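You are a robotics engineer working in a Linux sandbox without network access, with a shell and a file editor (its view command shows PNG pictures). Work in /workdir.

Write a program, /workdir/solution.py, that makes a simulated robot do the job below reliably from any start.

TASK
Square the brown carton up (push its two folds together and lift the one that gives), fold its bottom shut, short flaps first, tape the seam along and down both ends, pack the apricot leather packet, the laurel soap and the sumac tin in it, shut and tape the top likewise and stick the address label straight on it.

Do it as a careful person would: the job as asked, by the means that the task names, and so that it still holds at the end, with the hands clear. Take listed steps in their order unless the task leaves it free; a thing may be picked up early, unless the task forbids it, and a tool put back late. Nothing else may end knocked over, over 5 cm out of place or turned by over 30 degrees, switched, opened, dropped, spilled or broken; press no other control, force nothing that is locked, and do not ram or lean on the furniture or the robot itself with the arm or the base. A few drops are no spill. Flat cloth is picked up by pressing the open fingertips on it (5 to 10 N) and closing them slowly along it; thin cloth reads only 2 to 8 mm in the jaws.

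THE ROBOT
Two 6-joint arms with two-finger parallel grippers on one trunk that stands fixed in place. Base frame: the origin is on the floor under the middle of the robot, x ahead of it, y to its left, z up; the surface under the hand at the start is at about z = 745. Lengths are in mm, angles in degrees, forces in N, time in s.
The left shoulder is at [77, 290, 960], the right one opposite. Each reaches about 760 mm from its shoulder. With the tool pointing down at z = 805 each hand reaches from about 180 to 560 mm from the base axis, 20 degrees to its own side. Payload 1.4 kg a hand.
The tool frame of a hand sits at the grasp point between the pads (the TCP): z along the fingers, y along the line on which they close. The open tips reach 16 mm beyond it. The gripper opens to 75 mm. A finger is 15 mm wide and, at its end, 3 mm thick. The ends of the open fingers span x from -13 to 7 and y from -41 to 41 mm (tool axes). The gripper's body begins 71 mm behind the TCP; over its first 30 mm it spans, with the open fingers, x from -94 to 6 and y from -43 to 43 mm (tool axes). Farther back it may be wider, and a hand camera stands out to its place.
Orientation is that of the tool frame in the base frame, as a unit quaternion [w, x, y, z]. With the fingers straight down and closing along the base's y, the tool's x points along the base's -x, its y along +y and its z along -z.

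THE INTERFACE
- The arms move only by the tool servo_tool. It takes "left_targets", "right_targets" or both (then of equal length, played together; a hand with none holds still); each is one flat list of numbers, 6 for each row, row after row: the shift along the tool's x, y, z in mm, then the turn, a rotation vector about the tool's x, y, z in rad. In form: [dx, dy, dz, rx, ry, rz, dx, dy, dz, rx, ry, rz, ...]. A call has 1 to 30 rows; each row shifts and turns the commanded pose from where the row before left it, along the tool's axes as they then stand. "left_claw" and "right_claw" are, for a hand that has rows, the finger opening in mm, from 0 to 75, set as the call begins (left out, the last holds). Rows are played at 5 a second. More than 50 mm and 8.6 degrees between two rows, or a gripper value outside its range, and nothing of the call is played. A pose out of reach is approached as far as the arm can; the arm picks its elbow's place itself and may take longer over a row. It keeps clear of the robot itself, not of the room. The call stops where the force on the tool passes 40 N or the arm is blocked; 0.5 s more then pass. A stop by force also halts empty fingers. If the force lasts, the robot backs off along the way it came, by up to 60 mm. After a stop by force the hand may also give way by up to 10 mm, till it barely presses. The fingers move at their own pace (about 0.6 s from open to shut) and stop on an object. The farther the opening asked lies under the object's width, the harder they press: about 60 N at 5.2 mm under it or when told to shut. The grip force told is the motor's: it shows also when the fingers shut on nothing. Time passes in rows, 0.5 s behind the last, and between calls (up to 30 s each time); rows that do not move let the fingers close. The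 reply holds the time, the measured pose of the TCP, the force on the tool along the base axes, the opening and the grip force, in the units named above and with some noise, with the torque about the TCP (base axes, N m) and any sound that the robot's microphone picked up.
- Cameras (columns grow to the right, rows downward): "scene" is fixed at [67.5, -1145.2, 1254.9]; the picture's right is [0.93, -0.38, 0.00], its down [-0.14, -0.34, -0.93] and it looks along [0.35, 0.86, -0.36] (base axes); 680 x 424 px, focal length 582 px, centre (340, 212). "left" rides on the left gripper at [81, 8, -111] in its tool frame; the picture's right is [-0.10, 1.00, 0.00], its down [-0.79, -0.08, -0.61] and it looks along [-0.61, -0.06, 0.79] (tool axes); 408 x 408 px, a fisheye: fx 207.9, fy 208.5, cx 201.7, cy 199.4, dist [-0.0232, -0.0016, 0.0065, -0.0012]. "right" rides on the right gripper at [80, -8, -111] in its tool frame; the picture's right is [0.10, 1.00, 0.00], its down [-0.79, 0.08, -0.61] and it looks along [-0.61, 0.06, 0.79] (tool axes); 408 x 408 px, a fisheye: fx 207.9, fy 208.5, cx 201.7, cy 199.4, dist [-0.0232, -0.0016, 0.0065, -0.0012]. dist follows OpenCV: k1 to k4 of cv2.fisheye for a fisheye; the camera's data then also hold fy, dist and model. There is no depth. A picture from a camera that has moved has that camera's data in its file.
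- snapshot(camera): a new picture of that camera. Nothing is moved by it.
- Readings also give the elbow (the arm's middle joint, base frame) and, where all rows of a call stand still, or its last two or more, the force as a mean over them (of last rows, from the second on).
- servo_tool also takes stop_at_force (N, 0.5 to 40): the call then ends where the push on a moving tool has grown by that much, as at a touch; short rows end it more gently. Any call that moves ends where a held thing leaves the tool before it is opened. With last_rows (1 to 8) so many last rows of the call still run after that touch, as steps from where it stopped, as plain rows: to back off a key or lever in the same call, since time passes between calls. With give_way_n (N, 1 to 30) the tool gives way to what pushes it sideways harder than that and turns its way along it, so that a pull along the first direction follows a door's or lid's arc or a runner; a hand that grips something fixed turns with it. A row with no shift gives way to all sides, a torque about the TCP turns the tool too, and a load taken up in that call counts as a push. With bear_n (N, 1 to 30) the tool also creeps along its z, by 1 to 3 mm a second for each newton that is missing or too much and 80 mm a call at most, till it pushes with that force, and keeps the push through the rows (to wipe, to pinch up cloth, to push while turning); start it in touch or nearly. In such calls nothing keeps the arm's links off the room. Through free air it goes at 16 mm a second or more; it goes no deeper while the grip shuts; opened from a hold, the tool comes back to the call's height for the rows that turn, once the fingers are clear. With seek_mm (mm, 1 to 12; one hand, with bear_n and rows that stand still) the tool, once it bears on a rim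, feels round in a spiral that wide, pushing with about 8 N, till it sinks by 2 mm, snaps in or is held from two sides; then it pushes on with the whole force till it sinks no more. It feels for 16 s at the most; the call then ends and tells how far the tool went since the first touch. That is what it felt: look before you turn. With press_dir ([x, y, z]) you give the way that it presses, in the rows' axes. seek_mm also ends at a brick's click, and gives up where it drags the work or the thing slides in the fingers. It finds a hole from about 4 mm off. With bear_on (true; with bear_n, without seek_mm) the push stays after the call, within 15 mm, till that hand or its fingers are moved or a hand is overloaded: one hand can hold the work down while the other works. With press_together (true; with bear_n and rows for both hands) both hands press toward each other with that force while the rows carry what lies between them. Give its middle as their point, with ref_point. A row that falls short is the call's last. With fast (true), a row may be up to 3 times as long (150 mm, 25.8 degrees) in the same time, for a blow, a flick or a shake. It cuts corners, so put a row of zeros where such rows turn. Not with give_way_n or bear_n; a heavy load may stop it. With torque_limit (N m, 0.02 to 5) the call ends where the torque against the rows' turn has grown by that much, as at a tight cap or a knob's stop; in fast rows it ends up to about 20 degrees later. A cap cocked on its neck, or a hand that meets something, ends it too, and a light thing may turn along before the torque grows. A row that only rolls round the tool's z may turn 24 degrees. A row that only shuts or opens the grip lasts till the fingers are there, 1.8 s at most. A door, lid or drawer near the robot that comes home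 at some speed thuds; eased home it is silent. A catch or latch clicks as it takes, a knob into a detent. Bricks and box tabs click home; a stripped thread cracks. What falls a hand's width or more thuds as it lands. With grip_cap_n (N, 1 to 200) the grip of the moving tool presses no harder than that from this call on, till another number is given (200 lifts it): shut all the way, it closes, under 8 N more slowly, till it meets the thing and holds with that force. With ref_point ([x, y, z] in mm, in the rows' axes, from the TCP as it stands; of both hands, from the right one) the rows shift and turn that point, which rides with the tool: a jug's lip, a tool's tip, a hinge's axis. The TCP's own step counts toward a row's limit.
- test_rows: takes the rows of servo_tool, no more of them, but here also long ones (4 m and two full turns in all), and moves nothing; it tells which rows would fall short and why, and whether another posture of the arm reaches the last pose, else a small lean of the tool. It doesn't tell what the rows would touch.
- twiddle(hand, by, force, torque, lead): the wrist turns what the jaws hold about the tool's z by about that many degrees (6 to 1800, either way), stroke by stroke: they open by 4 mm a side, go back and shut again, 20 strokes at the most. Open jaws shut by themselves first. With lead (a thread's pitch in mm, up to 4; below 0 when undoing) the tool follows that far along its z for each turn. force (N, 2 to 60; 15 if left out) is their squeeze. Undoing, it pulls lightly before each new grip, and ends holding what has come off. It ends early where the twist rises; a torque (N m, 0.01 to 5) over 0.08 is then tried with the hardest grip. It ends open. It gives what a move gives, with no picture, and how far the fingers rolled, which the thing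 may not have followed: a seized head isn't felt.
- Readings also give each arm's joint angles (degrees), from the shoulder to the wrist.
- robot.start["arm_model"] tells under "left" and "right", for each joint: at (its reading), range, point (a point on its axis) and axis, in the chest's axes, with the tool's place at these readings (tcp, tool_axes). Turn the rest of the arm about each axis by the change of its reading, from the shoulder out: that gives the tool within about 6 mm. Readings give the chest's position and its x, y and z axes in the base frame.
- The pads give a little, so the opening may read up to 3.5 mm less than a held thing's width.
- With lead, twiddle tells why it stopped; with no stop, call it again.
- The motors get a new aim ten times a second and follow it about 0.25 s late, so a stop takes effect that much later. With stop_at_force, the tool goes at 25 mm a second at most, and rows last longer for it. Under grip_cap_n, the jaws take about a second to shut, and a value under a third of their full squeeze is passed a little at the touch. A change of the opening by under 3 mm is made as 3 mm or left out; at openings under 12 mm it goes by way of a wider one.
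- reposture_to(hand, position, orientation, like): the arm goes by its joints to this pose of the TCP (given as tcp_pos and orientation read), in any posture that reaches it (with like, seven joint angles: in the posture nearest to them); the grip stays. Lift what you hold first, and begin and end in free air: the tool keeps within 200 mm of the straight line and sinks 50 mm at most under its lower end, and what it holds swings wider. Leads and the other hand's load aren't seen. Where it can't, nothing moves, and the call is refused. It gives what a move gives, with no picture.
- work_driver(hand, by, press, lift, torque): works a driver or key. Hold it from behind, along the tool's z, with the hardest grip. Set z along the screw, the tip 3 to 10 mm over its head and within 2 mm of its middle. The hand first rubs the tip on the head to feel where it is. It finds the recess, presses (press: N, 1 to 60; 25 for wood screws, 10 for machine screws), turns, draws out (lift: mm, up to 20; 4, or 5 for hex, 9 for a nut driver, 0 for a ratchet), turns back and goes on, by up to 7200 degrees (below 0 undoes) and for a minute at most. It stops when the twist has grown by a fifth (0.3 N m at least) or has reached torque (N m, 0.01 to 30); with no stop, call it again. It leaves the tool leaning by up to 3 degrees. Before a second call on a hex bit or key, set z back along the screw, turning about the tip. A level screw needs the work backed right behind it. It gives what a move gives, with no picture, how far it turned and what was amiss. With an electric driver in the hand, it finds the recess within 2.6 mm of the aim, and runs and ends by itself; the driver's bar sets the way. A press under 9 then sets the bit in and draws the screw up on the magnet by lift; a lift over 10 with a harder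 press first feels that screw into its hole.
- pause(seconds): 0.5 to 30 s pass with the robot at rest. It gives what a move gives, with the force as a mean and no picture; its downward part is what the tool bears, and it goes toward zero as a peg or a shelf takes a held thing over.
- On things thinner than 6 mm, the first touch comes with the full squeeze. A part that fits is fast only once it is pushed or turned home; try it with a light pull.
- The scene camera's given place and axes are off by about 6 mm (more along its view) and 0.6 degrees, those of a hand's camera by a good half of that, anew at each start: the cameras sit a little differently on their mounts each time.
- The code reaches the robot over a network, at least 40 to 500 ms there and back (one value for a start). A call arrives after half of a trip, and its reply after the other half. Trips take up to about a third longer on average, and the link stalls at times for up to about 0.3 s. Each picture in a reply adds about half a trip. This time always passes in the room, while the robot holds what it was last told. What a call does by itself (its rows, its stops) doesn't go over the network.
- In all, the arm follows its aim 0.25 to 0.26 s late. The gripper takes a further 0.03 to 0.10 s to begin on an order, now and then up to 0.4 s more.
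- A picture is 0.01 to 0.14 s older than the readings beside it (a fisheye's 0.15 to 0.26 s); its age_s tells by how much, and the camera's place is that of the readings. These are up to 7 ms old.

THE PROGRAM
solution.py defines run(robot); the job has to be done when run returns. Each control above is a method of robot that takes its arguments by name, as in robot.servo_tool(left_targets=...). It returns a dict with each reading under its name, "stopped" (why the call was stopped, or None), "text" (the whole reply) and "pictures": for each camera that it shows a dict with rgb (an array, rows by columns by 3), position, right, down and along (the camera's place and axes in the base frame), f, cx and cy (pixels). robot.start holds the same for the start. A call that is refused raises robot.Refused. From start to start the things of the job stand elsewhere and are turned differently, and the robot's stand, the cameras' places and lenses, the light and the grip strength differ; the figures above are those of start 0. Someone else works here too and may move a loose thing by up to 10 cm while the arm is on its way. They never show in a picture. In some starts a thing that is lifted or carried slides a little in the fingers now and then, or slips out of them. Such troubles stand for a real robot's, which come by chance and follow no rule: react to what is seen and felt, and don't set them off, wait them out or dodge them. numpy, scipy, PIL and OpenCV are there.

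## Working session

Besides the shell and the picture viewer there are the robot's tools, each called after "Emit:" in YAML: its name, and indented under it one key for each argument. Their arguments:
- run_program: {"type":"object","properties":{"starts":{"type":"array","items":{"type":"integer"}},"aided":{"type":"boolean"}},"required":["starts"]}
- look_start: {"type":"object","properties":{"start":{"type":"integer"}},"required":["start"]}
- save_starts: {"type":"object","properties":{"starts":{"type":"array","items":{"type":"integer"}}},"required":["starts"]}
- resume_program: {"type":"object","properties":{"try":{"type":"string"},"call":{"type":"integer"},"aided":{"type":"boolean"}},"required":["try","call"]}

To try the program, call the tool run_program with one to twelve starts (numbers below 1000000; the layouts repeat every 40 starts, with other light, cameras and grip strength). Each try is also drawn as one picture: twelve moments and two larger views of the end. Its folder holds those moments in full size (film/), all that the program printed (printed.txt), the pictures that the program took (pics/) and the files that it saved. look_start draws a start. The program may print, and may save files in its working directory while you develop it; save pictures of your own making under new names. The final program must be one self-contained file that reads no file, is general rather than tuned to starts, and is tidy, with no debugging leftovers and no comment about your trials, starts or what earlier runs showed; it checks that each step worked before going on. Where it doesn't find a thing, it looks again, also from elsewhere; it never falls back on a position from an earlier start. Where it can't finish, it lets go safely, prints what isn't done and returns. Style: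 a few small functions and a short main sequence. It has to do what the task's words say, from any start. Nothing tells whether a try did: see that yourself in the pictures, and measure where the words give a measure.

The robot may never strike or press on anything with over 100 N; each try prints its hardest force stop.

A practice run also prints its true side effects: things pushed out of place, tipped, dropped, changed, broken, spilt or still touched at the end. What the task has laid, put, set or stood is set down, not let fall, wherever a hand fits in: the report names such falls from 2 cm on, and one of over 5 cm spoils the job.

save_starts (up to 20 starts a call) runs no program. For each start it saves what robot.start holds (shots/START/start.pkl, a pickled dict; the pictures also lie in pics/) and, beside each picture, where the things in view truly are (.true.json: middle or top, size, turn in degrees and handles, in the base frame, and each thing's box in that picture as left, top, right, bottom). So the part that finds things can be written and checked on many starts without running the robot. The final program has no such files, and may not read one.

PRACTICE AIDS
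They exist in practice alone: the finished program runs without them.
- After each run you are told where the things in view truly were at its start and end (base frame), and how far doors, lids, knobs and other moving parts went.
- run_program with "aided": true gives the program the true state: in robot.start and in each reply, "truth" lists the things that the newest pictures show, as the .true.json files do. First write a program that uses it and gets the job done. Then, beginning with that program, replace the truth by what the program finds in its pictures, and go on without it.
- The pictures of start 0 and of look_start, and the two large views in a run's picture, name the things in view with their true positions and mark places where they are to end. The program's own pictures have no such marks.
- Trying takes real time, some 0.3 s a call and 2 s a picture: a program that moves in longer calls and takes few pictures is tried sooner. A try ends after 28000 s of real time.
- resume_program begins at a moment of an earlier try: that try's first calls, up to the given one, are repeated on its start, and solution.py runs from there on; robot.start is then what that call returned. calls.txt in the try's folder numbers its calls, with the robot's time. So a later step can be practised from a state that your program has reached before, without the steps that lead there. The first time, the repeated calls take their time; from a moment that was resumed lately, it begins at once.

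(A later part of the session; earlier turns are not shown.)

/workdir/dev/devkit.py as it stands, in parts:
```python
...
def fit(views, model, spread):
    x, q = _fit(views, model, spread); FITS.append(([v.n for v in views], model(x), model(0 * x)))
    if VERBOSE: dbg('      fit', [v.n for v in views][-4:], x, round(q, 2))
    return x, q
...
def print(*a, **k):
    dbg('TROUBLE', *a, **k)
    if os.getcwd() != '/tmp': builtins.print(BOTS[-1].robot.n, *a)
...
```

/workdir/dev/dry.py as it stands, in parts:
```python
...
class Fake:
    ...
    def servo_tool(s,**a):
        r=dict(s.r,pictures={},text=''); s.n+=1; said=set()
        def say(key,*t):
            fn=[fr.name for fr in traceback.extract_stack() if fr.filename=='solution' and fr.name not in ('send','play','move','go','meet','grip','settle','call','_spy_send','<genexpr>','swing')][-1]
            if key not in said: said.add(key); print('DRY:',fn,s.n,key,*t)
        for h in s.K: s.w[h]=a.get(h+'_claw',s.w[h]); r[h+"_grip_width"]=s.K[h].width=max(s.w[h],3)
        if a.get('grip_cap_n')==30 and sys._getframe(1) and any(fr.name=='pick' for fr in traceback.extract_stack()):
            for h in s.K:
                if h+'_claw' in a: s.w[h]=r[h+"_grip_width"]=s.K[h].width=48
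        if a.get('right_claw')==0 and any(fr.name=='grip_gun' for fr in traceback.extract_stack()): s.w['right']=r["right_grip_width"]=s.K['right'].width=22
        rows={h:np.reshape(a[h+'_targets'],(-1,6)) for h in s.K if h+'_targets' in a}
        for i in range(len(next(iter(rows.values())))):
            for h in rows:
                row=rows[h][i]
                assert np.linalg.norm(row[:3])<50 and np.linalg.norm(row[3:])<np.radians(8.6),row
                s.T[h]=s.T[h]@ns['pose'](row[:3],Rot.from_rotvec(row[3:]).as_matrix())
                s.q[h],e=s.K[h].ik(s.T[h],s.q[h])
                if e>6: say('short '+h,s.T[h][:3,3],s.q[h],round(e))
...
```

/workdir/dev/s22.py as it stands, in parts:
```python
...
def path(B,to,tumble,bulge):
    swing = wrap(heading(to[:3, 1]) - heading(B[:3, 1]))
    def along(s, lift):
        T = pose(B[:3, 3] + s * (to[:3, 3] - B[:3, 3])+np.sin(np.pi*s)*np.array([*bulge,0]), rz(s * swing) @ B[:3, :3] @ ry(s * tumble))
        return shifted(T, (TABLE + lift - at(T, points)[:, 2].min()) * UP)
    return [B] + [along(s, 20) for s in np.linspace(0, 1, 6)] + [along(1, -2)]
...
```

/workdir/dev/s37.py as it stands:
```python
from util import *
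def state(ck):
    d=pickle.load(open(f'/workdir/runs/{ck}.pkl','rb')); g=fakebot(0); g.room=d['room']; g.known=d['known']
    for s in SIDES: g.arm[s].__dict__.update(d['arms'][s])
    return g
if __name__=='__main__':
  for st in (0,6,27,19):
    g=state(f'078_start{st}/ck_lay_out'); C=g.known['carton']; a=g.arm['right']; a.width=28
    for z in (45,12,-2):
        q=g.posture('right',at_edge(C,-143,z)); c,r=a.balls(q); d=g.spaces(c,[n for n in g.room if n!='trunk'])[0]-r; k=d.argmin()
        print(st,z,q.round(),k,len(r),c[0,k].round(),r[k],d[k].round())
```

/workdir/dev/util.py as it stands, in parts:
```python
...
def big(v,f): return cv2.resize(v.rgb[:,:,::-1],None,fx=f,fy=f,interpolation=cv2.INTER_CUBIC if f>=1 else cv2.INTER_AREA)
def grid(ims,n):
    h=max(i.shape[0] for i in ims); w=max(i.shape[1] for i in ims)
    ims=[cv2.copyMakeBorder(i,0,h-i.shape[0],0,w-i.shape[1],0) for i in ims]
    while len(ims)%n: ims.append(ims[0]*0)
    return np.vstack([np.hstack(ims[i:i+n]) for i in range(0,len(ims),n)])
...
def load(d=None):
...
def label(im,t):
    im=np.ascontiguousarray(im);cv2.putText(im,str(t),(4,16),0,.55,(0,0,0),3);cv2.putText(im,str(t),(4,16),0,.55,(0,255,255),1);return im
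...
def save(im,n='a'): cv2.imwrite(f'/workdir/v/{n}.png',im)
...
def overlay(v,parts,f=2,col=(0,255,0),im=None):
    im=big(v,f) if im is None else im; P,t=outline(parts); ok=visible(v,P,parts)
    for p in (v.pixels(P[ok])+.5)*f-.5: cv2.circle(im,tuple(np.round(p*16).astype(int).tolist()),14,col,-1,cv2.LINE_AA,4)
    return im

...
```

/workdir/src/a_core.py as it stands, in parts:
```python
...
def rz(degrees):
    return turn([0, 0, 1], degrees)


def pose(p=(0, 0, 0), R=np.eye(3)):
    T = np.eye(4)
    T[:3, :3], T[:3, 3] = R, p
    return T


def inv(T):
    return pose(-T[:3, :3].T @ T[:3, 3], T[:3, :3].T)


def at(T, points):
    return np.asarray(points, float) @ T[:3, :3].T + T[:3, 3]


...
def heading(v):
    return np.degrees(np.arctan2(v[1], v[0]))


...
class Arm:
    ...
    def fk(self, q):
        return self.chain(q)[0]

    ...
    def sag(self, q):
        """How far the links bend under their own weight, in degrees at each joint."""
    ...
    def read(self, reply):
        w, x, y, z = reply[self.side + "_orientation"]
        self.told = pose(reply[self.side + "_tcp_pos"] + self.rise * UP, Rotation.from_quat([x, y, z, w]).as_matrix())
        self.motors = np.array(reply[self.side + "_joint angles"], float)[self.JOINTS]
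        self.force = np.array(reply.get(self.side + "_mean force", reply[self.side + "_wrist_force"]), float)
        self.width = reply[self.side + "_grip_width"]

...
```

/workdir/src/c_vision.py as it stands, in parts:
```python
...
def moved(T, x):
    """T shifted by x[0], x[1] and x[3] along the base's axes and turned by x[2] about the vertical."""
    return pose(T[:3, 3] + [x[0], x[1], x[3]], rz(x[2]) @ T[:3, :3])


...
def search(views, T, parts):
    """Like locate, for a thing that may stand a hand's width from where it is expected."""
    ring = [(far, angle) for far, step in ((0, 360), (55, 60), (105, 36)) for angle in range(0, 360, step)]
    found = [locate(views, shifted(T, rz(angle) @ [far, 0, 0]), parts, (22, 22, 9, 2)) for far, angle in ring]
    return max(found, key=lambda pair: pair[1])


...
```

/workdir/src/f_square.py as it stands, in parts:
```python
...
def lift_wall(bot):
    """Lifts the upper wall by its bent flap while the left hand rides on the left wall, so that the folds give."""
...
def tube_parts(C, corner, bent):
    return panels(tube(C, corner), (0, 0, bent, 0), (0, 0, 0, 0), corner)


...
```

View /workdir/v/a.png

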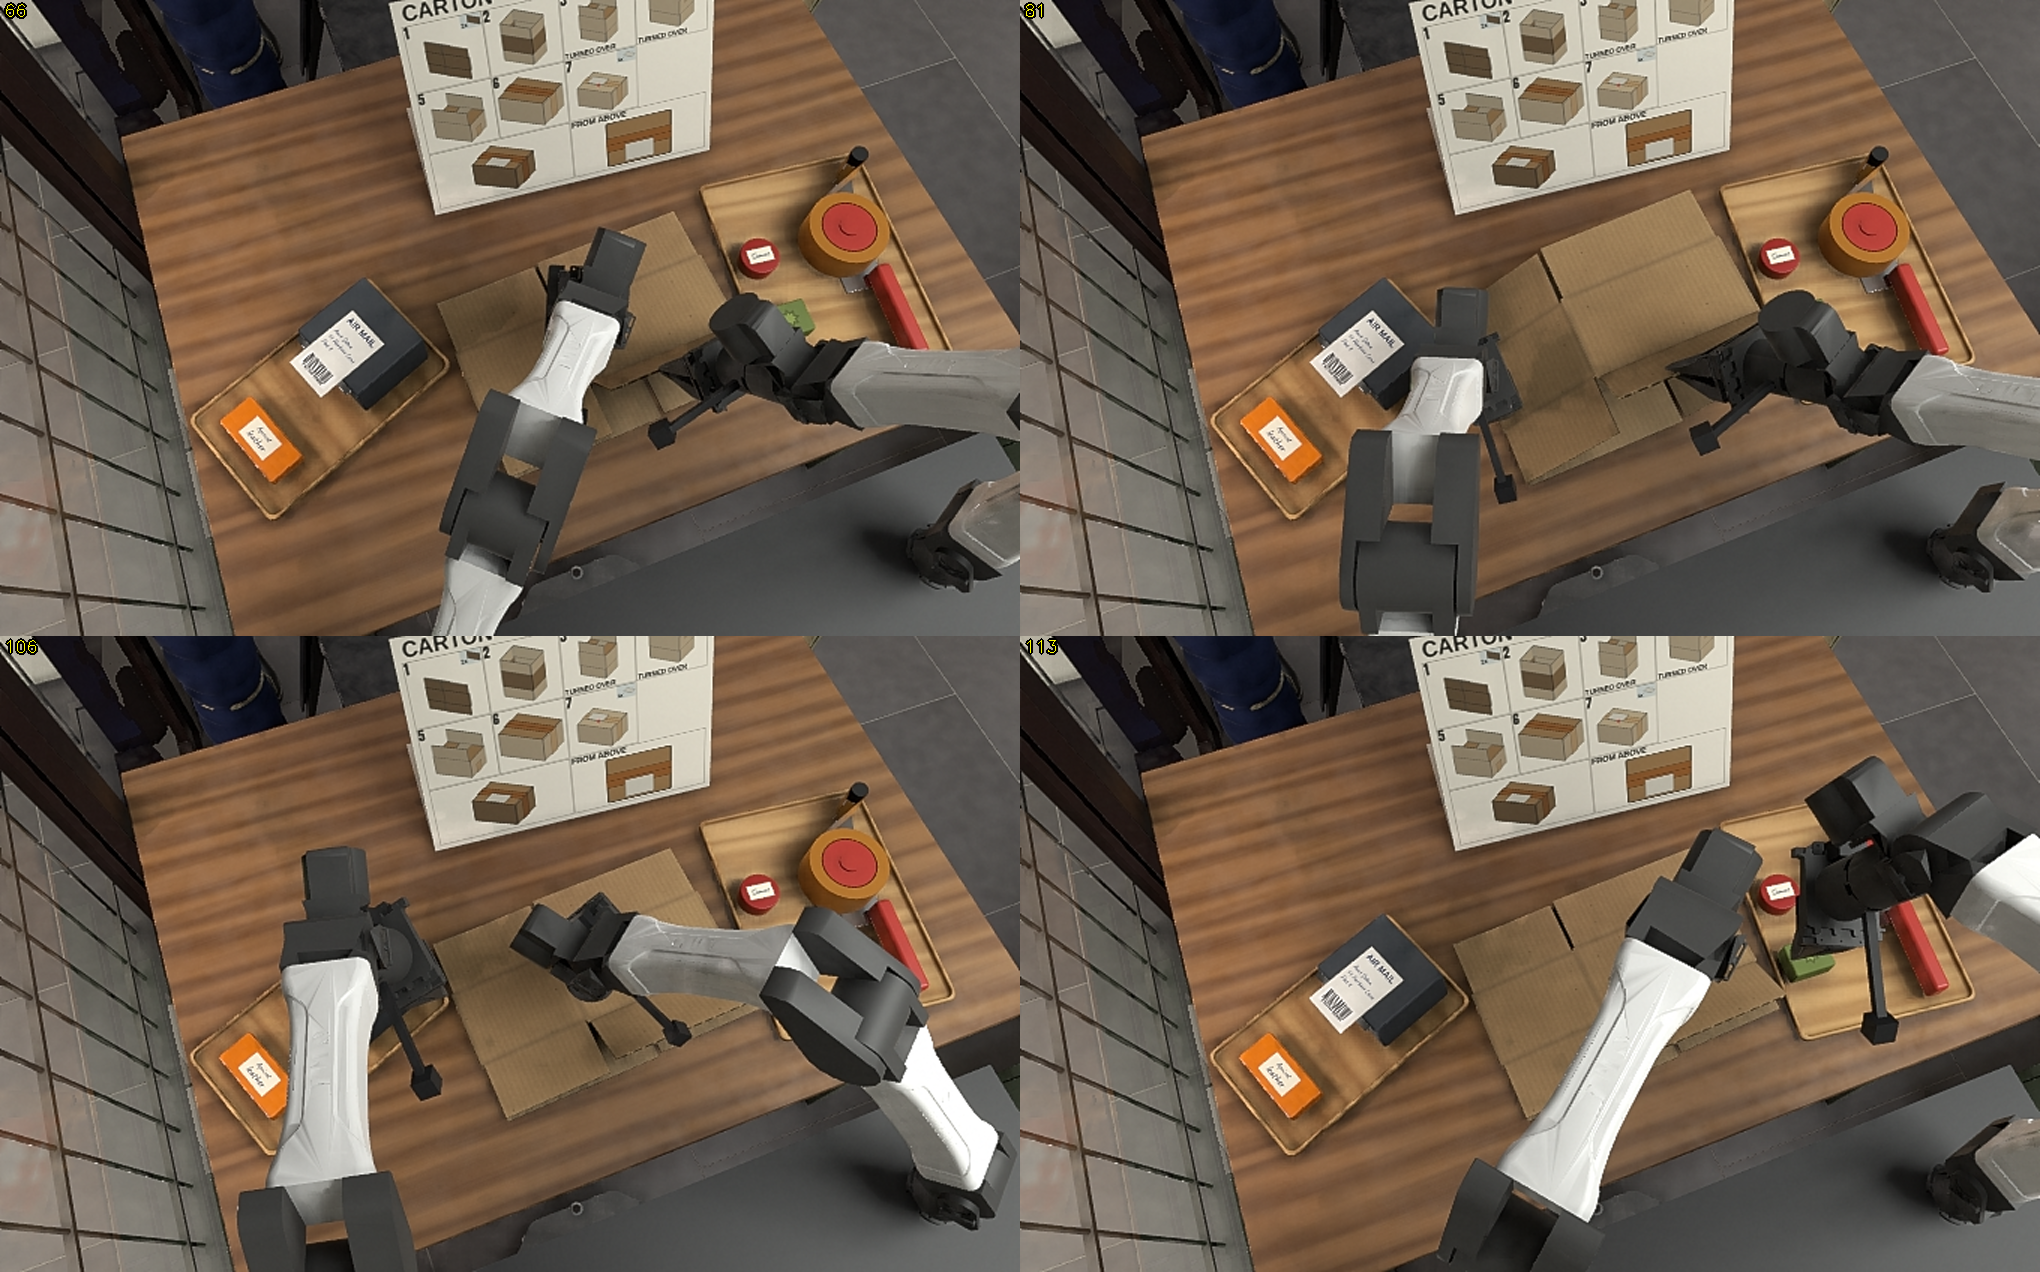

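```bash
cd /workdir/dev; grep -h "^floor" ../runs/08[2-5]_start*/dev.txt | awk '{printf "%.1f ",$2}'; echo; grep -h "^tilt" ../runs/08[2-5]_start*/dev.txt | awk '{printf "(%s %.1f %s) ",$2,$4,$6}'; echo; cat > s42.py <<'E'
from s37 import *
V,arms,log=load('085_start49')
L={n:r for n,_,r in log}
a=arms['left']; b=arms['right']
C=pose([496.1,98.2,745],rz(-77))
for n in range(110,117):
    r=L[n]
    if 'left_tcp_pos' in r:
        a.read(r); b.read(r); T=b.fk(b.motors+b.sag(b.motors)+b.offset)
        print(n,a.force,at(inv(C),T[:3,3]),b.force,r['right_torque'],b.width,b.motors)
print(L[116]['text'][-500:])
F=pickle.load(open('/workdir/runs/085_start49/fits.pkl','rb')); D={v.n:v for v in V}; ims=[label(big(D[117],1.2),117)]
for i,f in enumerate(F):
    if 190<=f[0][0]<=196:
        print(i,f[0],f[1][0][0][:3,3],f[2][0][0][:3,3])
        ims+=[label(overlay(D[k],f[1],1.2),f'{i}:{k}') for k in f[0]]
save(grid(ims[:1]+[label(big(D[196],1.2),196)],2),'b'); save(grid(ims[1:9],4))
E
python3 s42.py
```

```text
-0.1 0.2 2.4 -0.0 0.5 1.1 -1.8 0.4 1.8 1.9 -0.4 3.5 -1.0 -0.3 0.0 3.2 0.9 1.2 1.9 1.4 1.5 0.6 -0.7 2.9 0.4 4.0 7.9 10.6 16.5 1.7 1.5 0.4 0.9 
(48 1.4 3.4) (48 2.0 5.2) (48 1.0 6.1) (48 5.7 6.1) (48 2.2 4.9) (44 1.9 6.3) (48 0.6 5.2) (48 3.2 3.1) (48 3.7 5.8) (48 4.6 6.0) (44 1.7 6.2) (48 1.2 2.8) (48 2.0 5.5) (48 0.2 3.0) (44 1.7 0.0) (44 1.6 0.0) (48 1.1 2.9) (48 5.1 2.6) (44 2.3 4.6) (48 4.2 3.0) (44 1.5 6.1) (48 2.5 6.3) (48 2.9 4.6) (48 1.8 2.9) (48 0.4 5.6) (48 3.4 5.5) 
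110 [ 7.1 -4.  -0.1] [ 429.4 -222.1  259.3] [ 2.6 -0.1  0.6] [-0.04, 0.01, -0.04] 0.0 [-11.8   4.   95.1  62.9  89.5   0.7]
111 [ 0.2 -0.   0.1] [ 428.9 -221.9  259.3] [ 0.3 -0.3 -0.3] [0.01, 0.01, 0.01] 28.1 [-11.7   4.   95.1  62.9  89.5   0.7]
112 [-0.5  0.1 -0.4] [ 113.  -147.1   53.2] [0.  0.  4.9] [-0.13, 0.06, 0.02] 28.1 [ 38.9  27.2 147.4 -41.2 103.  103.6]
113 [-0.7 -0.2  1.2] [ 110.9 -145.1   33.9] [ 2.5 -0.8  4.3] [-0.06, 0.12, 0.12] 28.1 [ 39.3  32.9 146.4 -45.8 103.6 104. ]
114 [ 2.  -0.3  4.5] [ 111.1 -145.4   21.9] [-1.1 -0.2  3.1] [-0.05, 0.05, 0.04] 28.1 [ 39.3  36.5 146.2 -49.4 103.6 104. ]
115 [-4.4  2.6 24.5] [ 112.2 -145.4   20.9] [-1.2 -1.7  4.6] [-0.04, 0.12, 0.05] 27.8 [ 39.1  36.8 146.3 -49.9 103.5 103.8]
116 [ 1.8 -0.6 -1. ] [ 112.3 -139.2   22.5] [-0.6  0.  -0.1] [0.01, -0.01, -0.01] 28.1 [ 37.8  35.9 144.4 -46.2 101.3 102.8]
p_width: 28.1
right_grasp_force: 0.1
right_joint angles: [37.8, 35.9, 0.0, 144.4, -46.2, 101.3, 102.8]
right_elbow: [197.9, -193.0, 1173.9]
right joints allow a turn about the tool's z of: [10.0, -230.0]
chest position: [-0.1, 0.2, 960.1]
chest axes: [[1.0, 0.0, 0.0], [0.0, 1.0, 0.0], [0.0, 0.0, 1.0]]
stops so far: 1, the hardest at 40 N
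stopped in row 6 (right hand): the force on the tool passed its limit at 40 N (the readings are from after the stop); the commanded pose is now the measured one
33 [193, 195] [558.1 -86.8 821.5] [ 557.4 -124.7  823.6]
```

View /workdir/v/a.png

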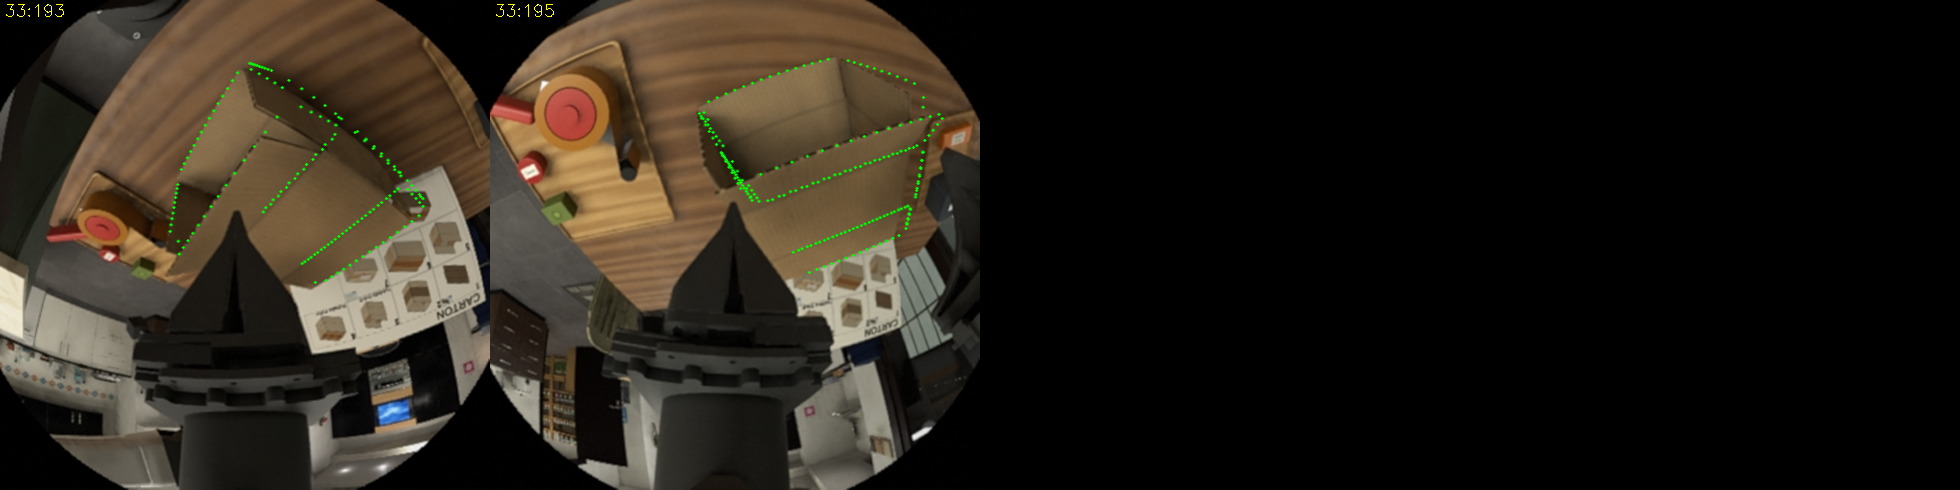

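```bash
cd /workdir; cat src/e_carton.py; sed -n 60,156p src/c_vision.py; sed -n 180,195p src/c_vision.py
```

```text
# ---------------------------------------------------------------- the carton's shape

# The carton's frame lies in its middle: x along the long walls, z toward the end that is worked on.
WALLS = ("far", "near", "left", "right")
BOARD = 3.6
SHUT = [90] * 4
FINGERS = np.array([(x, k * y, z) for z in np.linspace(16, -58, 16) for k in (-1, 1)
                    for thick in [np.interp(z, [-58, -30, -10, 16], [22, 15, 5, 3])]
                    for x, y in ((5, 0), (z - 22, 0), (5, thick), (z - 22, min(thick, 6)), (max(z - 22, -25), thick))])


def wall(B, name, corner=90.0):
    """A frame in the middle of a wall's inner face, with y outward; corner is the angle between the walls."""
    half = B @ pose(R=rz(180 * (name in ("near", "right"))))
    if name in ("left", "right"):
        return half @ pose(rz(corner) @ [75, 0, 0])
    return half @ pose([110, 0, 0], rz(corner - 180))


def flap(B, name, angle, corner=90.0, end=1):
    """A frame on a flap's outer face at its hinge, with y outward and z along the flap; 90 degrees is shut."""
    hinge = 55.5 if name in ("left", "right") else 52
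    return wall(B, name, corner) @ pose(R=ry(90 - 90 * end)) @ pose([0, 0, hinge], rx(angle)) @ pose([0, BOARD, 0])


def panels(B, upper, lower, corner=90.0):
    """The four walls and the eight flaps, at these angles, as blocks."""
    sizes = (150, 150, 220, 220)
    parts = [block(wall(B, name, corner) @ pose([0, BOARD / 2, 0]), size + 4, BOARD, 111 if size > 200 else 104)
             for name, size in zip(WALLS, sizes)]
    return parts + [block(flap(B, name, angle, corner, end) @ pose([0, -BOARD / 2, 37.5]), size - 6, BOARD, 75)
                    for end, angles in ((1, upper), (-1, lower)) for name, size, angle in zip(WALLS, sizes, angles)]


def faces(B, upper, lower, corner):
    """The carton as it looks: a taped end shows no seam between its long flaps, but the tape's edges."""
    parts = panels(B, upper, lower, corner)
    for k, end, angles in ((6, 1, upper), (10, -1, lower)):
        if list(angles) == SHUT:
            lid = B @ pose(R=ry(90 - 90 * end)) @ pose([0, 0, 55.5 + BOARD / 2])
            parts[k:k + 2] = block(lid, 214, 150, BOARD), block(lid, 226, 48, BOARD)
    return parts


def tube(C, corner):
    """The frame of a carton that lies on its front wall, whose frame is C."""
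    return C @ pose([0, 0, BOARD], rx(90)) @ pose(rz(corner) @ [75, 0, 0])


def touching(F, R, radius, along=0.0, finger=0, opening=0.0):
    """The pose in which one finger (or both, when shut) rests on the flap F with its tip this far from the hinge."""
    points = (FINGERS[finger * FINGERS[:, 1] >= 0] - [-1, 0, 16]) @ (F[:3, :3].T @ R).T
    return tip(at(F, [along, -points[points[:, 2] + radius < 77, 1].min(), radius]), R, y=finger * opening / 2)
    points, ways = [], []
    for T, half in parts:
        if len(half) == 2:
            turns = np.linspace(0, 2 * np.pi, int(half[0] * 0.6) + 8, endpoint=False)
            way = np.column_stack([-np.sin(turns), np.cos(turns), 0 * turns])
            local = np.column_stack([half[0] * np.cos(turns), half[0] * np.sin(turns), half[1] + 0 * turns])
        else:
            rows = [(np.roll([s, b, c], k) * half, np.eye(3)[k]) for k in range(3)
                    for s in np.linspace(-1, 1, int(half[k] / 7) + 2)[1:-1]
                    for b in ((-1, 1) if half[k - 2] > 2 else (1,)) for c in ((-1, 1) if half[k - 1] > 2 else (1,))]
            local, way = map(np.array, zip(*rows))
        points.append(at(T, local))
        ways.append(way @ T[:3, :3].T)
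    return np.vstack(points), np.vstack(ways)


def visible(view, points, parts):
    """Which points the view shows, with the parts in the way."""
    uv = np.clip(view.pixels(points).round().astype(int), 0, np.array(view.rgb.shape[1::-1]) - 1)
    seen = cv2.erode(view.clear(), np.ones((7, 7), np.uint8), borderValue=0)[uv[:, 1], uv[:, 0]] > 0
    for T, half in parts:
        half = np.maximum(np.r_[[0.75 * half[0]] * 2, half[1]] if len(half) == 2 else half - 0.7, 0.01)
        eye, ends = at(inv(T), view.T[:3, 3]), at(inv(T), points)
        hits = np.sort((np.array([-half, half])[:, None] - eye) / (ends - eye + 1e-9), axis=0)
        seen &= ~((hits[0].max(1) < hits[1].min(1)) & (hits[0].max(1) < 0.995))
    return seen


def edge_profiles(view, parts, points, ways, spread):
    """For each seen point: the edge strength across its edge, and how the model's numbers move it along that."""
    seen = visible(view, points[0], parts)
    uv = view.pixels(points[:, seen])
    along = view.pixels(points[0, seen] + ways[seen]) - uv[0]
    along /= np.linalg.norm(along, axis=1, keepdims=True) + 1e-9
    across = along[:, ::-1] * [1, -1]
    moves = ((uv[1:] - uv[0]) * across).sum(-1).T * 10
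    step = np.maximum(np.linalg.norm(moves * spread, axis=1) / 7, 0.4)[:, None]
    if not seen.any():
        return np.zeros((0, 41)), moves
    line = uv[0, :, None] + (step * np.arange(-21, 22))[..., None] * across[:, None]
    logs = np.log(view.rgb.astype(np.float32) + 25)
    cut = sum(cv2.remap(logs, (line + k * along[:, None]).astype(np.float32), None, cv2.INTER_LINEAR)
              for k in (-2, -1, 0, 1, 2)) / 5
    change = cut[:, 2:] - cut[:, :-2]
    strength = np.linalg.norm(change - 0.5 * change.mean(-1, keepdims=True), axis=-1)
    return strength / (strength.max(1, keepdims=True) + 0.025), moves / step


def fit(views, model, spread):
    """The numbers, from zero within about their spread, that lay the model on the pictures' edges, and how well."""
    rng, spread = np.random.default_rng(0), np.array(spread, float)
    x = np.zeros(len(spread))
    for scale in (1, 0.5, 0.22, 0.1, 0.04):
        parts = model(x)
        points = np.array([outline(model(x + d))[0] for d in np.vstack([0 * x, 0.1 * np.eye(len(x))])])
        ways = outline(parts)[1]
        profiles, moves = map(np.vstack, zip(*[edge_profiles(v, parts, points, ways, scale * spread) for v in views]))
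        if len(profiles) < 8:
            return x, 0.0
        pick = rng.permutation(len(profiles))[:900]
        profiles, moves, rows = profiles[pick], moves[pick], np.arange(len(pick))
        mean, cover = 0 * x, np.diag((1.3 * scale * spread) ** 2)
        for _ in range(10):
            tries = rng.multivariate_normal(mean, cover, 500)
            where = np.clip(20 + tries @ moves.T, 0, 39.99)
            cell, part = where.astype(int), where % 1
            score = (profiles[rows, cell] * (1 - part) + profiles[rows, cell + 1] * part).mean(1)
            best = np.argsort(0.004 * (((x + tries) / spread) ** 2).sum(1) - score)[:40]
            mean, cover = tries[best].mean(0), 0.8 * np.cov(tries[best].T) + 0.2 * cover
        x = x + mean
    return x, score[best].mean()


def moved(T, x):
    """T shifted by x[0], x[1] and x[3] along the base's axes and turned by x[2] about the vertical."""
    return pose(T[:3, 3] + [x[0], x[1], x[3]], rz(x[2]) @ T[:3, :3])


def locate(views, T, parts, spread=(8, 8, 5, 3)):
    """Refines the pose of a rigid thing that stands level."""
    x, quality = fit(views, lambda x: [(moved(T, x) @ P, half) for P, half in parts], spread)
    return moved(T, x), quality


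def search(views, T, parts):
    """Like locate, for a thing that may stand a hand's width from where it is expected."""
    ring = [(far, angle) for far, step in ((0, 360), (55, 60), (105, 36)) for angle in range(0, 360, step)]
    found = [locate(views, shifted(T, rz(angle) @ [far, 0, 0]), parts, (22, 22, 9, 2)) for far, angle in ring]
    return max(found, key=lambda pair: pair[1])


def lying(x, y, top, *size):
    """A block or a disc (diameter, height) with its top at this height."""
    return block(pose([x, y, top - size[-1] / 2]), *size)


# Each thing has its origin on the table: the level and pattern to spot it by, the turns to try, and its parts.
def find(views, name, **where):
    """Where a thing is, and how sure the colours and the edges are of it."""
    z, patches, yaws, parts = THINGS[name]
    score, T = spot(views, TABLE + z, patches, yaws, **where)
    T, quality = locate(views, T, parts)
    return T, score, quality


def learn_tint(arm, views):
    plan = plan_view([v for v in views if v.arm is arm], pose(TABLE * UP), range(260, 620, 10), range(-300, 400, 10))
    arm.tint = arm.tint + np.median(plan.reshape(-1, 3), axis=0)
```

```bash
cd /workdir; sed -n 6,40p runs/085_start50/dev.txt | grep -v "^\[" | cut -c1-180
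```

```text
checkpoint 1_make_room at call 36
36  l [367.  87. 946.] e[0. 0. 0.] a0 P[-0.1  0.1  0.6] w75 r [ 442. -163.  967.] e[0. 0. 0.] a0 P[-0.2  0.3  1. ] w75
gun [ 503.8 -435.2  744. ] -4.0 1.38 0.63
checkpoint 2_rack_gun at call 44
44  l [ 378.  369. 1002.] e[-2.  1.  2.] a0 P[ 0.2 -0.2 -0.3] w75 r [ 477. -436.  877.] e[-1.  1. -5.] a1 P[-0.4 -0.1  1.6] w50
     R2 Rt-0 e gun[ 481 -451  779]y-4t0
flat [410.5 -13.5] -92.0 1.16 0.54
roomy [464.4  24.8] -86.0 20 now -141
flat [455.5  21.4] -88.0 1.19 0.56
tilt 44 z 1.7211493576641033 width 0.0
78 bent l [467. -27. 771.] e[ 4. -0.  3.] a1 P[ -0.3   0.  -19.7] w50 r [354. -92. 799.] e[27.  6. 26.] a8 P[ 2.3  1.8 -2.4] w0
     C[476  18 747]y-86t0 aflet[718   0 878]y-83t0
TROUBLE hook_flap: the fingers do not get under the flap
82 trouble l [465. -28. 810.] e[ 2. -1.  1.] a1 P[ 0.2 -0.2 -0.9] w50 r [ 301. -106.  795.] e[-2. -1.  0.] a0 P[ 2.7  2.1 -3.3] w20
     C[469  20 747]y-85t0
flat [454.4  23.9] -85.0 1.19 0.59
roomy [457.2  22.2] -84.0 20 now 16
tilt 44 z 1.5671475133106014 width 0.0
109 bent l [470. -24. 772.] e[ 5. -0.  4.] a1 P[ -0.1  -0.3 -20.4] w50 r [363. -96. 801.] e[29.  8. 28.] a9 P[ 0.5  0.6 -0.7] w0
     C[476  23 747]y-82t0
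TROUBLE hook_flap: the fingers do not get under the flap
113 trouble l [466. -21. 810.] e[2. 3. 1.] a1 P[-0.5 -0.3  0.6] w50 r [ 309. -112.  795.] e[-2. -0.  0.] a0 P[-0.7 -0.5  1.7] w20
     C[475  23 747]y-82t0
flat [461.8  28.2] -82.0 1.21 0.59
roomy [460.6  28.2] -82.0 26 now 26
tilt 48 z 1.0518076623760635 width 2.9
144 bent l [480. -22. 772.] e[ 6. -3.  4.] a2 P[ -0.2   0.1 -19.9] w50 r [ 391. -101.  825.] e[ 7. -2. -1.] a5 P[ 0.4 -1.   5.1] w3
     Bb-58 Bt-1 C[481  24 748]y-79t1 Ft1 Lt-1 Rb-0 aflet[726   4 878]y-81t0
checkpoint 3_hook_flap at call 147
147  l [477. -19. 808.] e[ 3.  0. -1.] a1 P[-0.4  0.1  0.5] w50 r [ 330. -113.  825.] e[-1. -1. -0.] a1 P[-0.5 -0.1  1. ] w20
     Bb-28 C[477  24 747]y-79t0
158 lifted l [404. 124. 773.] e[-0. -2. -2.] a1 P[ 0.1 -4.8 -3.8] w0 r [377. -57. 904.] e[-1.  2.  3.] a3 P[-3.7 -2.   6.1] w3
     B132 Bb-41 C[480  23 747]y-79t0 L48
```

```bash
cd /workdir/dev; cat > s42.py <<'E'
from s37 import *
import re
for d in sorted(glob.glob('/workdir/runs/08[45]_start*')):
    run=d.split('/')[-1]; txt=open(d+'/dev.txt').read()
    V,arms,log=load(run); L={n:r for n,_,r in log}; b=arms['right']
    for m in re.finditer(r'flat \[\s*(\S+)\s+(\S+?)\s*\] (\S+) \S+ \S+\n(?:roomy.*\n)?tilt (\d+) z (\S+) width (\S+)\n(\d+) bent',txt):
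        C=pose([float(m[1]),float(m[2]),745],rz(float(m[3]))); n=int(m[7]); out=[]
        ns=[k for k in range(n-14,n) if 'right_tcp_pos' in L[k] and L[k]['right_grip_width']>20 and L[k]['left_wrist_force'][2]>15]
        for k in ns+[ns[-1]+1]:
            b.read(L[k]); T=b.fk(b.motors+b.sag(b.motors)+b.offset); p=at(inv(C),at(T,[-1,-np.sign(T[2,1])*(b.width/2+1.5),16])); f=-b.force@C[:3,:3]
            out.append(f'({p[0]:.0f} {p[1]:.0f} {p[2]:.1f}|{f[1]:.0f} {f[2]:.0f})')
        print(run[2:].replace('start',''),m[4],m[6],*out)
E
python3 s42.py
```

```text
4_0 48 3.4 (115 -143 0.5|2 -2) (116 -127 4.0|2 0) (117 -126 8.4|4 9) (121 -101 39.2|7 4)
4_1 48 5.2 (113 -142 1.1|2 -7) (113 -127 5.3|2 -2) (113 -121 10.1|6 8) (114 -112 30.9|7 -5)
4_12 48 6.1 (114 -141 0.5|4 -5) (115 -127 2.7|1 2) (117 -125 5.5|8 7) (117 -111 22.6|4 1)
4_14 48 6.1 (112 -141 4.9|6 -6) (115 -131 7.8|6 -4) (117 -128 10.1|8 7) (117 -115 26.9|5 -0)
4_18 48 4.9 (115 -141 1.3|4 -3) (115 -128 3.6|1 -5) (116 -126 6.3|6 4) (115 -108 31.1|5 -1)
4_23 44 6.3 (117 -142 1.0|7 -15) (117 -132 1.7|3 -1) (118 -125 4.1|8 4) (118 -111 23.5|5 -4)
4_3 48 5.2 (115 -141 0.2|1 -7) (114 -127 2.3|2 -1) (116 -124 4.5|7 4) (114 -109 26.6|4 -0)
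4_37 48 3.1 (115 -142 1.6|5 -8) (116 -126 4.4|3 -2) (117 -121 11.8|7 7) (116 -105 43.3|9 -6)
4_39 48 5.8 (113 -139 3.5|3 -7) (115 -130 4.5|4 0) (119 -126 5.7|5 -3) (118 -111 26.9|6 -1)
4_7 48 6.0 (113 -141 3.5|4 -5) (117 -128 6.5|4 -1) (118 -125 8.3|8 4) (118 -113 24.1|5 0)
4_8 44 6.2 (112 -143 0.5|1 -7) (115 -138 1.1|10 -10) (113 -124 8.5|6 -2) (115 -115 24.1|6 -4)
4_9 48 2.8 (115 -141 0.2|3 -6) (117 -125 0.9|2 -2) (118 -120 7.2|6 3) (116 -96 42.1|2 0)
5_41 48 5.5 (116 -141 1.7|4 -6) (116 -127 1.3|0 -4) (115 -120 9.0|7 -2) (117 -111 29.5|9 -5)
5_49 48 3.0 (115 -141 -0.8|3 -1) (115 -127 1.2|3 -4) (117 -121 6.0|4 -1) (115 -98 38.9|4 -1)
5_50 44 0.0 (113 -144 1.2|3 -5) (114 -131 2.1|2 -3) (115 -126 6.5|5 2) (108 -94 42.4|0 -2)
5_50 44 0.0 (112 -142 1.0|1 -7) (116 -128 2.0|1 0) (118 -125 6.0|8 7) (109 -91 44.3|-3 6)
5_50 48 2.9 (112 -143 0.7|1 -8) (114 -130 3.2|4 -2) (117 -125 6.2|5 7) (113 -97 42.0|3 1)
5_51 48 2.6 (115 -142 3.8|6 -9) (115 -127 5.1|3 -0) (118 -120 13.5|4 7) (115 -99 45.4|3 -1)
5_53 44 4.6 (114 -144 1.7|5 -5) (116 -140 2.2|8 -14) (112 -124 9.3|4 -2) (116 -114 21.0|3 1)
5_61 48 3.0 (113 -140 3.2|6 -5) (111 -132 3.4|5 -1) (115 -122 13.3|5 4) (112 -101 44.5|4 -1)
5_66 44 6.1 (114 -145 1.0|6 -13) (116 -145 1.2|15 -17) (113 -125 7.6|7 3) (115 -122 15.2|5 -1)
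5_73 48 6.3 (113 -143 1.7|3 -8) (113 -129 2.2|1 -4) (114 -126 7.3|6 -3) (115 -118 23.2|8 -3)
5_75 48 4.6 (112 -143 2.0|6 -8) (115 -129 4.5|1 2) (118 -125 7.6|5 3) (115 -106 34.0|5 -2)
5_77 48 2.9 (115 -142 0.9|3 -6) (114 -129 2.3|1 -3) (116 -120 9.1|7 2) (114 -99 42.8|3 0)
5_78 48 5.6 (114 -143 0.0|2 -4) (115 -126 3.9|1 3) (118 -123 7.0|8 7) (118 -113 20.7|4 0)
5_79 48 5.5 (114 -142 2.9|6 -11) (115 -128 6.3|2 0) (115 -126 8.9|10 -3) (117 -112 25.8|3 1)
```

```bash
cd /workdir/dev; cat > s56.py <<'E'
from s37 import *
import re,time
for d in sorted(glob.glob('/workdir/runs/08[45]_start*')):
    run=d.split('/')[-1]; txt=open(d+'/dev.txt').read()
    m=re.search(r'(\d+) over l',txt); ck=glob.glob(d+'/ck_*lift_wall.pkl')
    if not m or not ck: continue
    g=state(run+'/'+os.path.basename(ck[0])[:-4]); C=g.known['carton']; bent=g.known['bent']
    V,arms,log=load(run); views=[v for v in V if v.arm and v.n>int(m[1])][:2]
    def measure(C, corner, spread=16):
        x, q = fit(views, lambda x: tube_parts(moved(C, x), corner + x[4], bent + x[5]), (spread, spread, spread / 2, 2, spread / 2, 8))
        return q, moved(C, x * [1, 1, 1, 0, 0, 0]), corner + x[4]
    C1=C@pose([115,0,0]); a=measure(C1,89); t=time.time(); b=measure(search(views,C1,tube_parts(np.eye(4),89,bent))[0],89,8); t=time.time()-t
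    print(run,*[f'q{q:.2f} {at(inv(C),T[:3,3])[:2].round()} y{heading((inv(C)@T)[:3,0]):.0f} c{c:.0f}' for q,T,c in (a,b)],f'{t:.1f}s',sep='   ')
E
python3 s56.py
```

```text
084_start0   q0.44 [102.   8.] y2 c92   q0.44 [102.   8.] y2 c92   5.8s
084_start1   q0.50 [103.   9.] y1 c92   q0.50 [103.   9.] y1 c92   5.5s
084_start12   q0.49 [106.   5.] y2 c92   q0.49 [106.   5.] y2 c92   4.9s
084_start14   q0.45 [110.   9.] y2 c92   q0.47 [112.   9.] y3 c92   5.1s
084_start18   q0.49 [105.   6.] y2 c95   q0.49 [105.   5.] y2 c95   5.5s
084_start23   q0.46 [106.   5.] y1 c91   q0.46 [106.   5.] y1 c91   5.4s
084_start3   q0.53 [112.   8.] y3 c92   q0.53 [111.   8.] y3 c92   5.0s
084_start37   q0.49 [97.  6.] y-0 c92   q0.49 [97.  6.] y-0 c92   5.3s
084_start39   q0.51 [106.   7.] y1 c92   q0.51 [106.   7.] y1 c92   4.8s
084_start7   q0.49 [105.   7.] y3 c91   q0.49 [105.   7.] y3 c91   5.4s
084_start8   q0.49 [106.  10.] y2 c91   q0.49 [106.  10.] y2 c91   5.2s
084_start9   q0.45 [103.   4.] y1 c91   q0.42 [102.   4.] y1 c91   5.3s
085_start41   q0.47 [104.   8.] y3 c91   q0.47 [104.   8.] y3 c91   5.4s
085_start49   q0.42 [94.  7.] y2 c100   q0.45 [99.  8.] y2 c91   5.5s
085_start50   q0.45 [110.   7.] y2 c91   q0.45 [110.   6.] y2 c91   5.4s
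085_start51   q0.45 [105.   5.] y2 c92   q0.45 [105.   5.] y2 c92   5.4s
085_start53   q0.46 [107.   4.] y2 c92   q0.46 [107.   4.] y2 c92   5.3s
085_start66   q0.30 [148.  17.] y-2 c98   q0.28 [14. 51.] y-7 c90   5.6s
085_start73   q0.48 [101.   6.] y2 c92   q0.48 [101.   6.] y2 c92   5.6s
085_start75   q0.47 [112.   3.] y1 c92   q0.47 [112.   3.] y1 c92   5.7s
085_start78   q0.46 [102.  10.] y0 c96   q0.45 [101.   9.] y1 c96   5.3s
085_start79   q0.49 [108.  11.] y1 c94   q0.51 [103.  12.] y1 c91   5.1s
```

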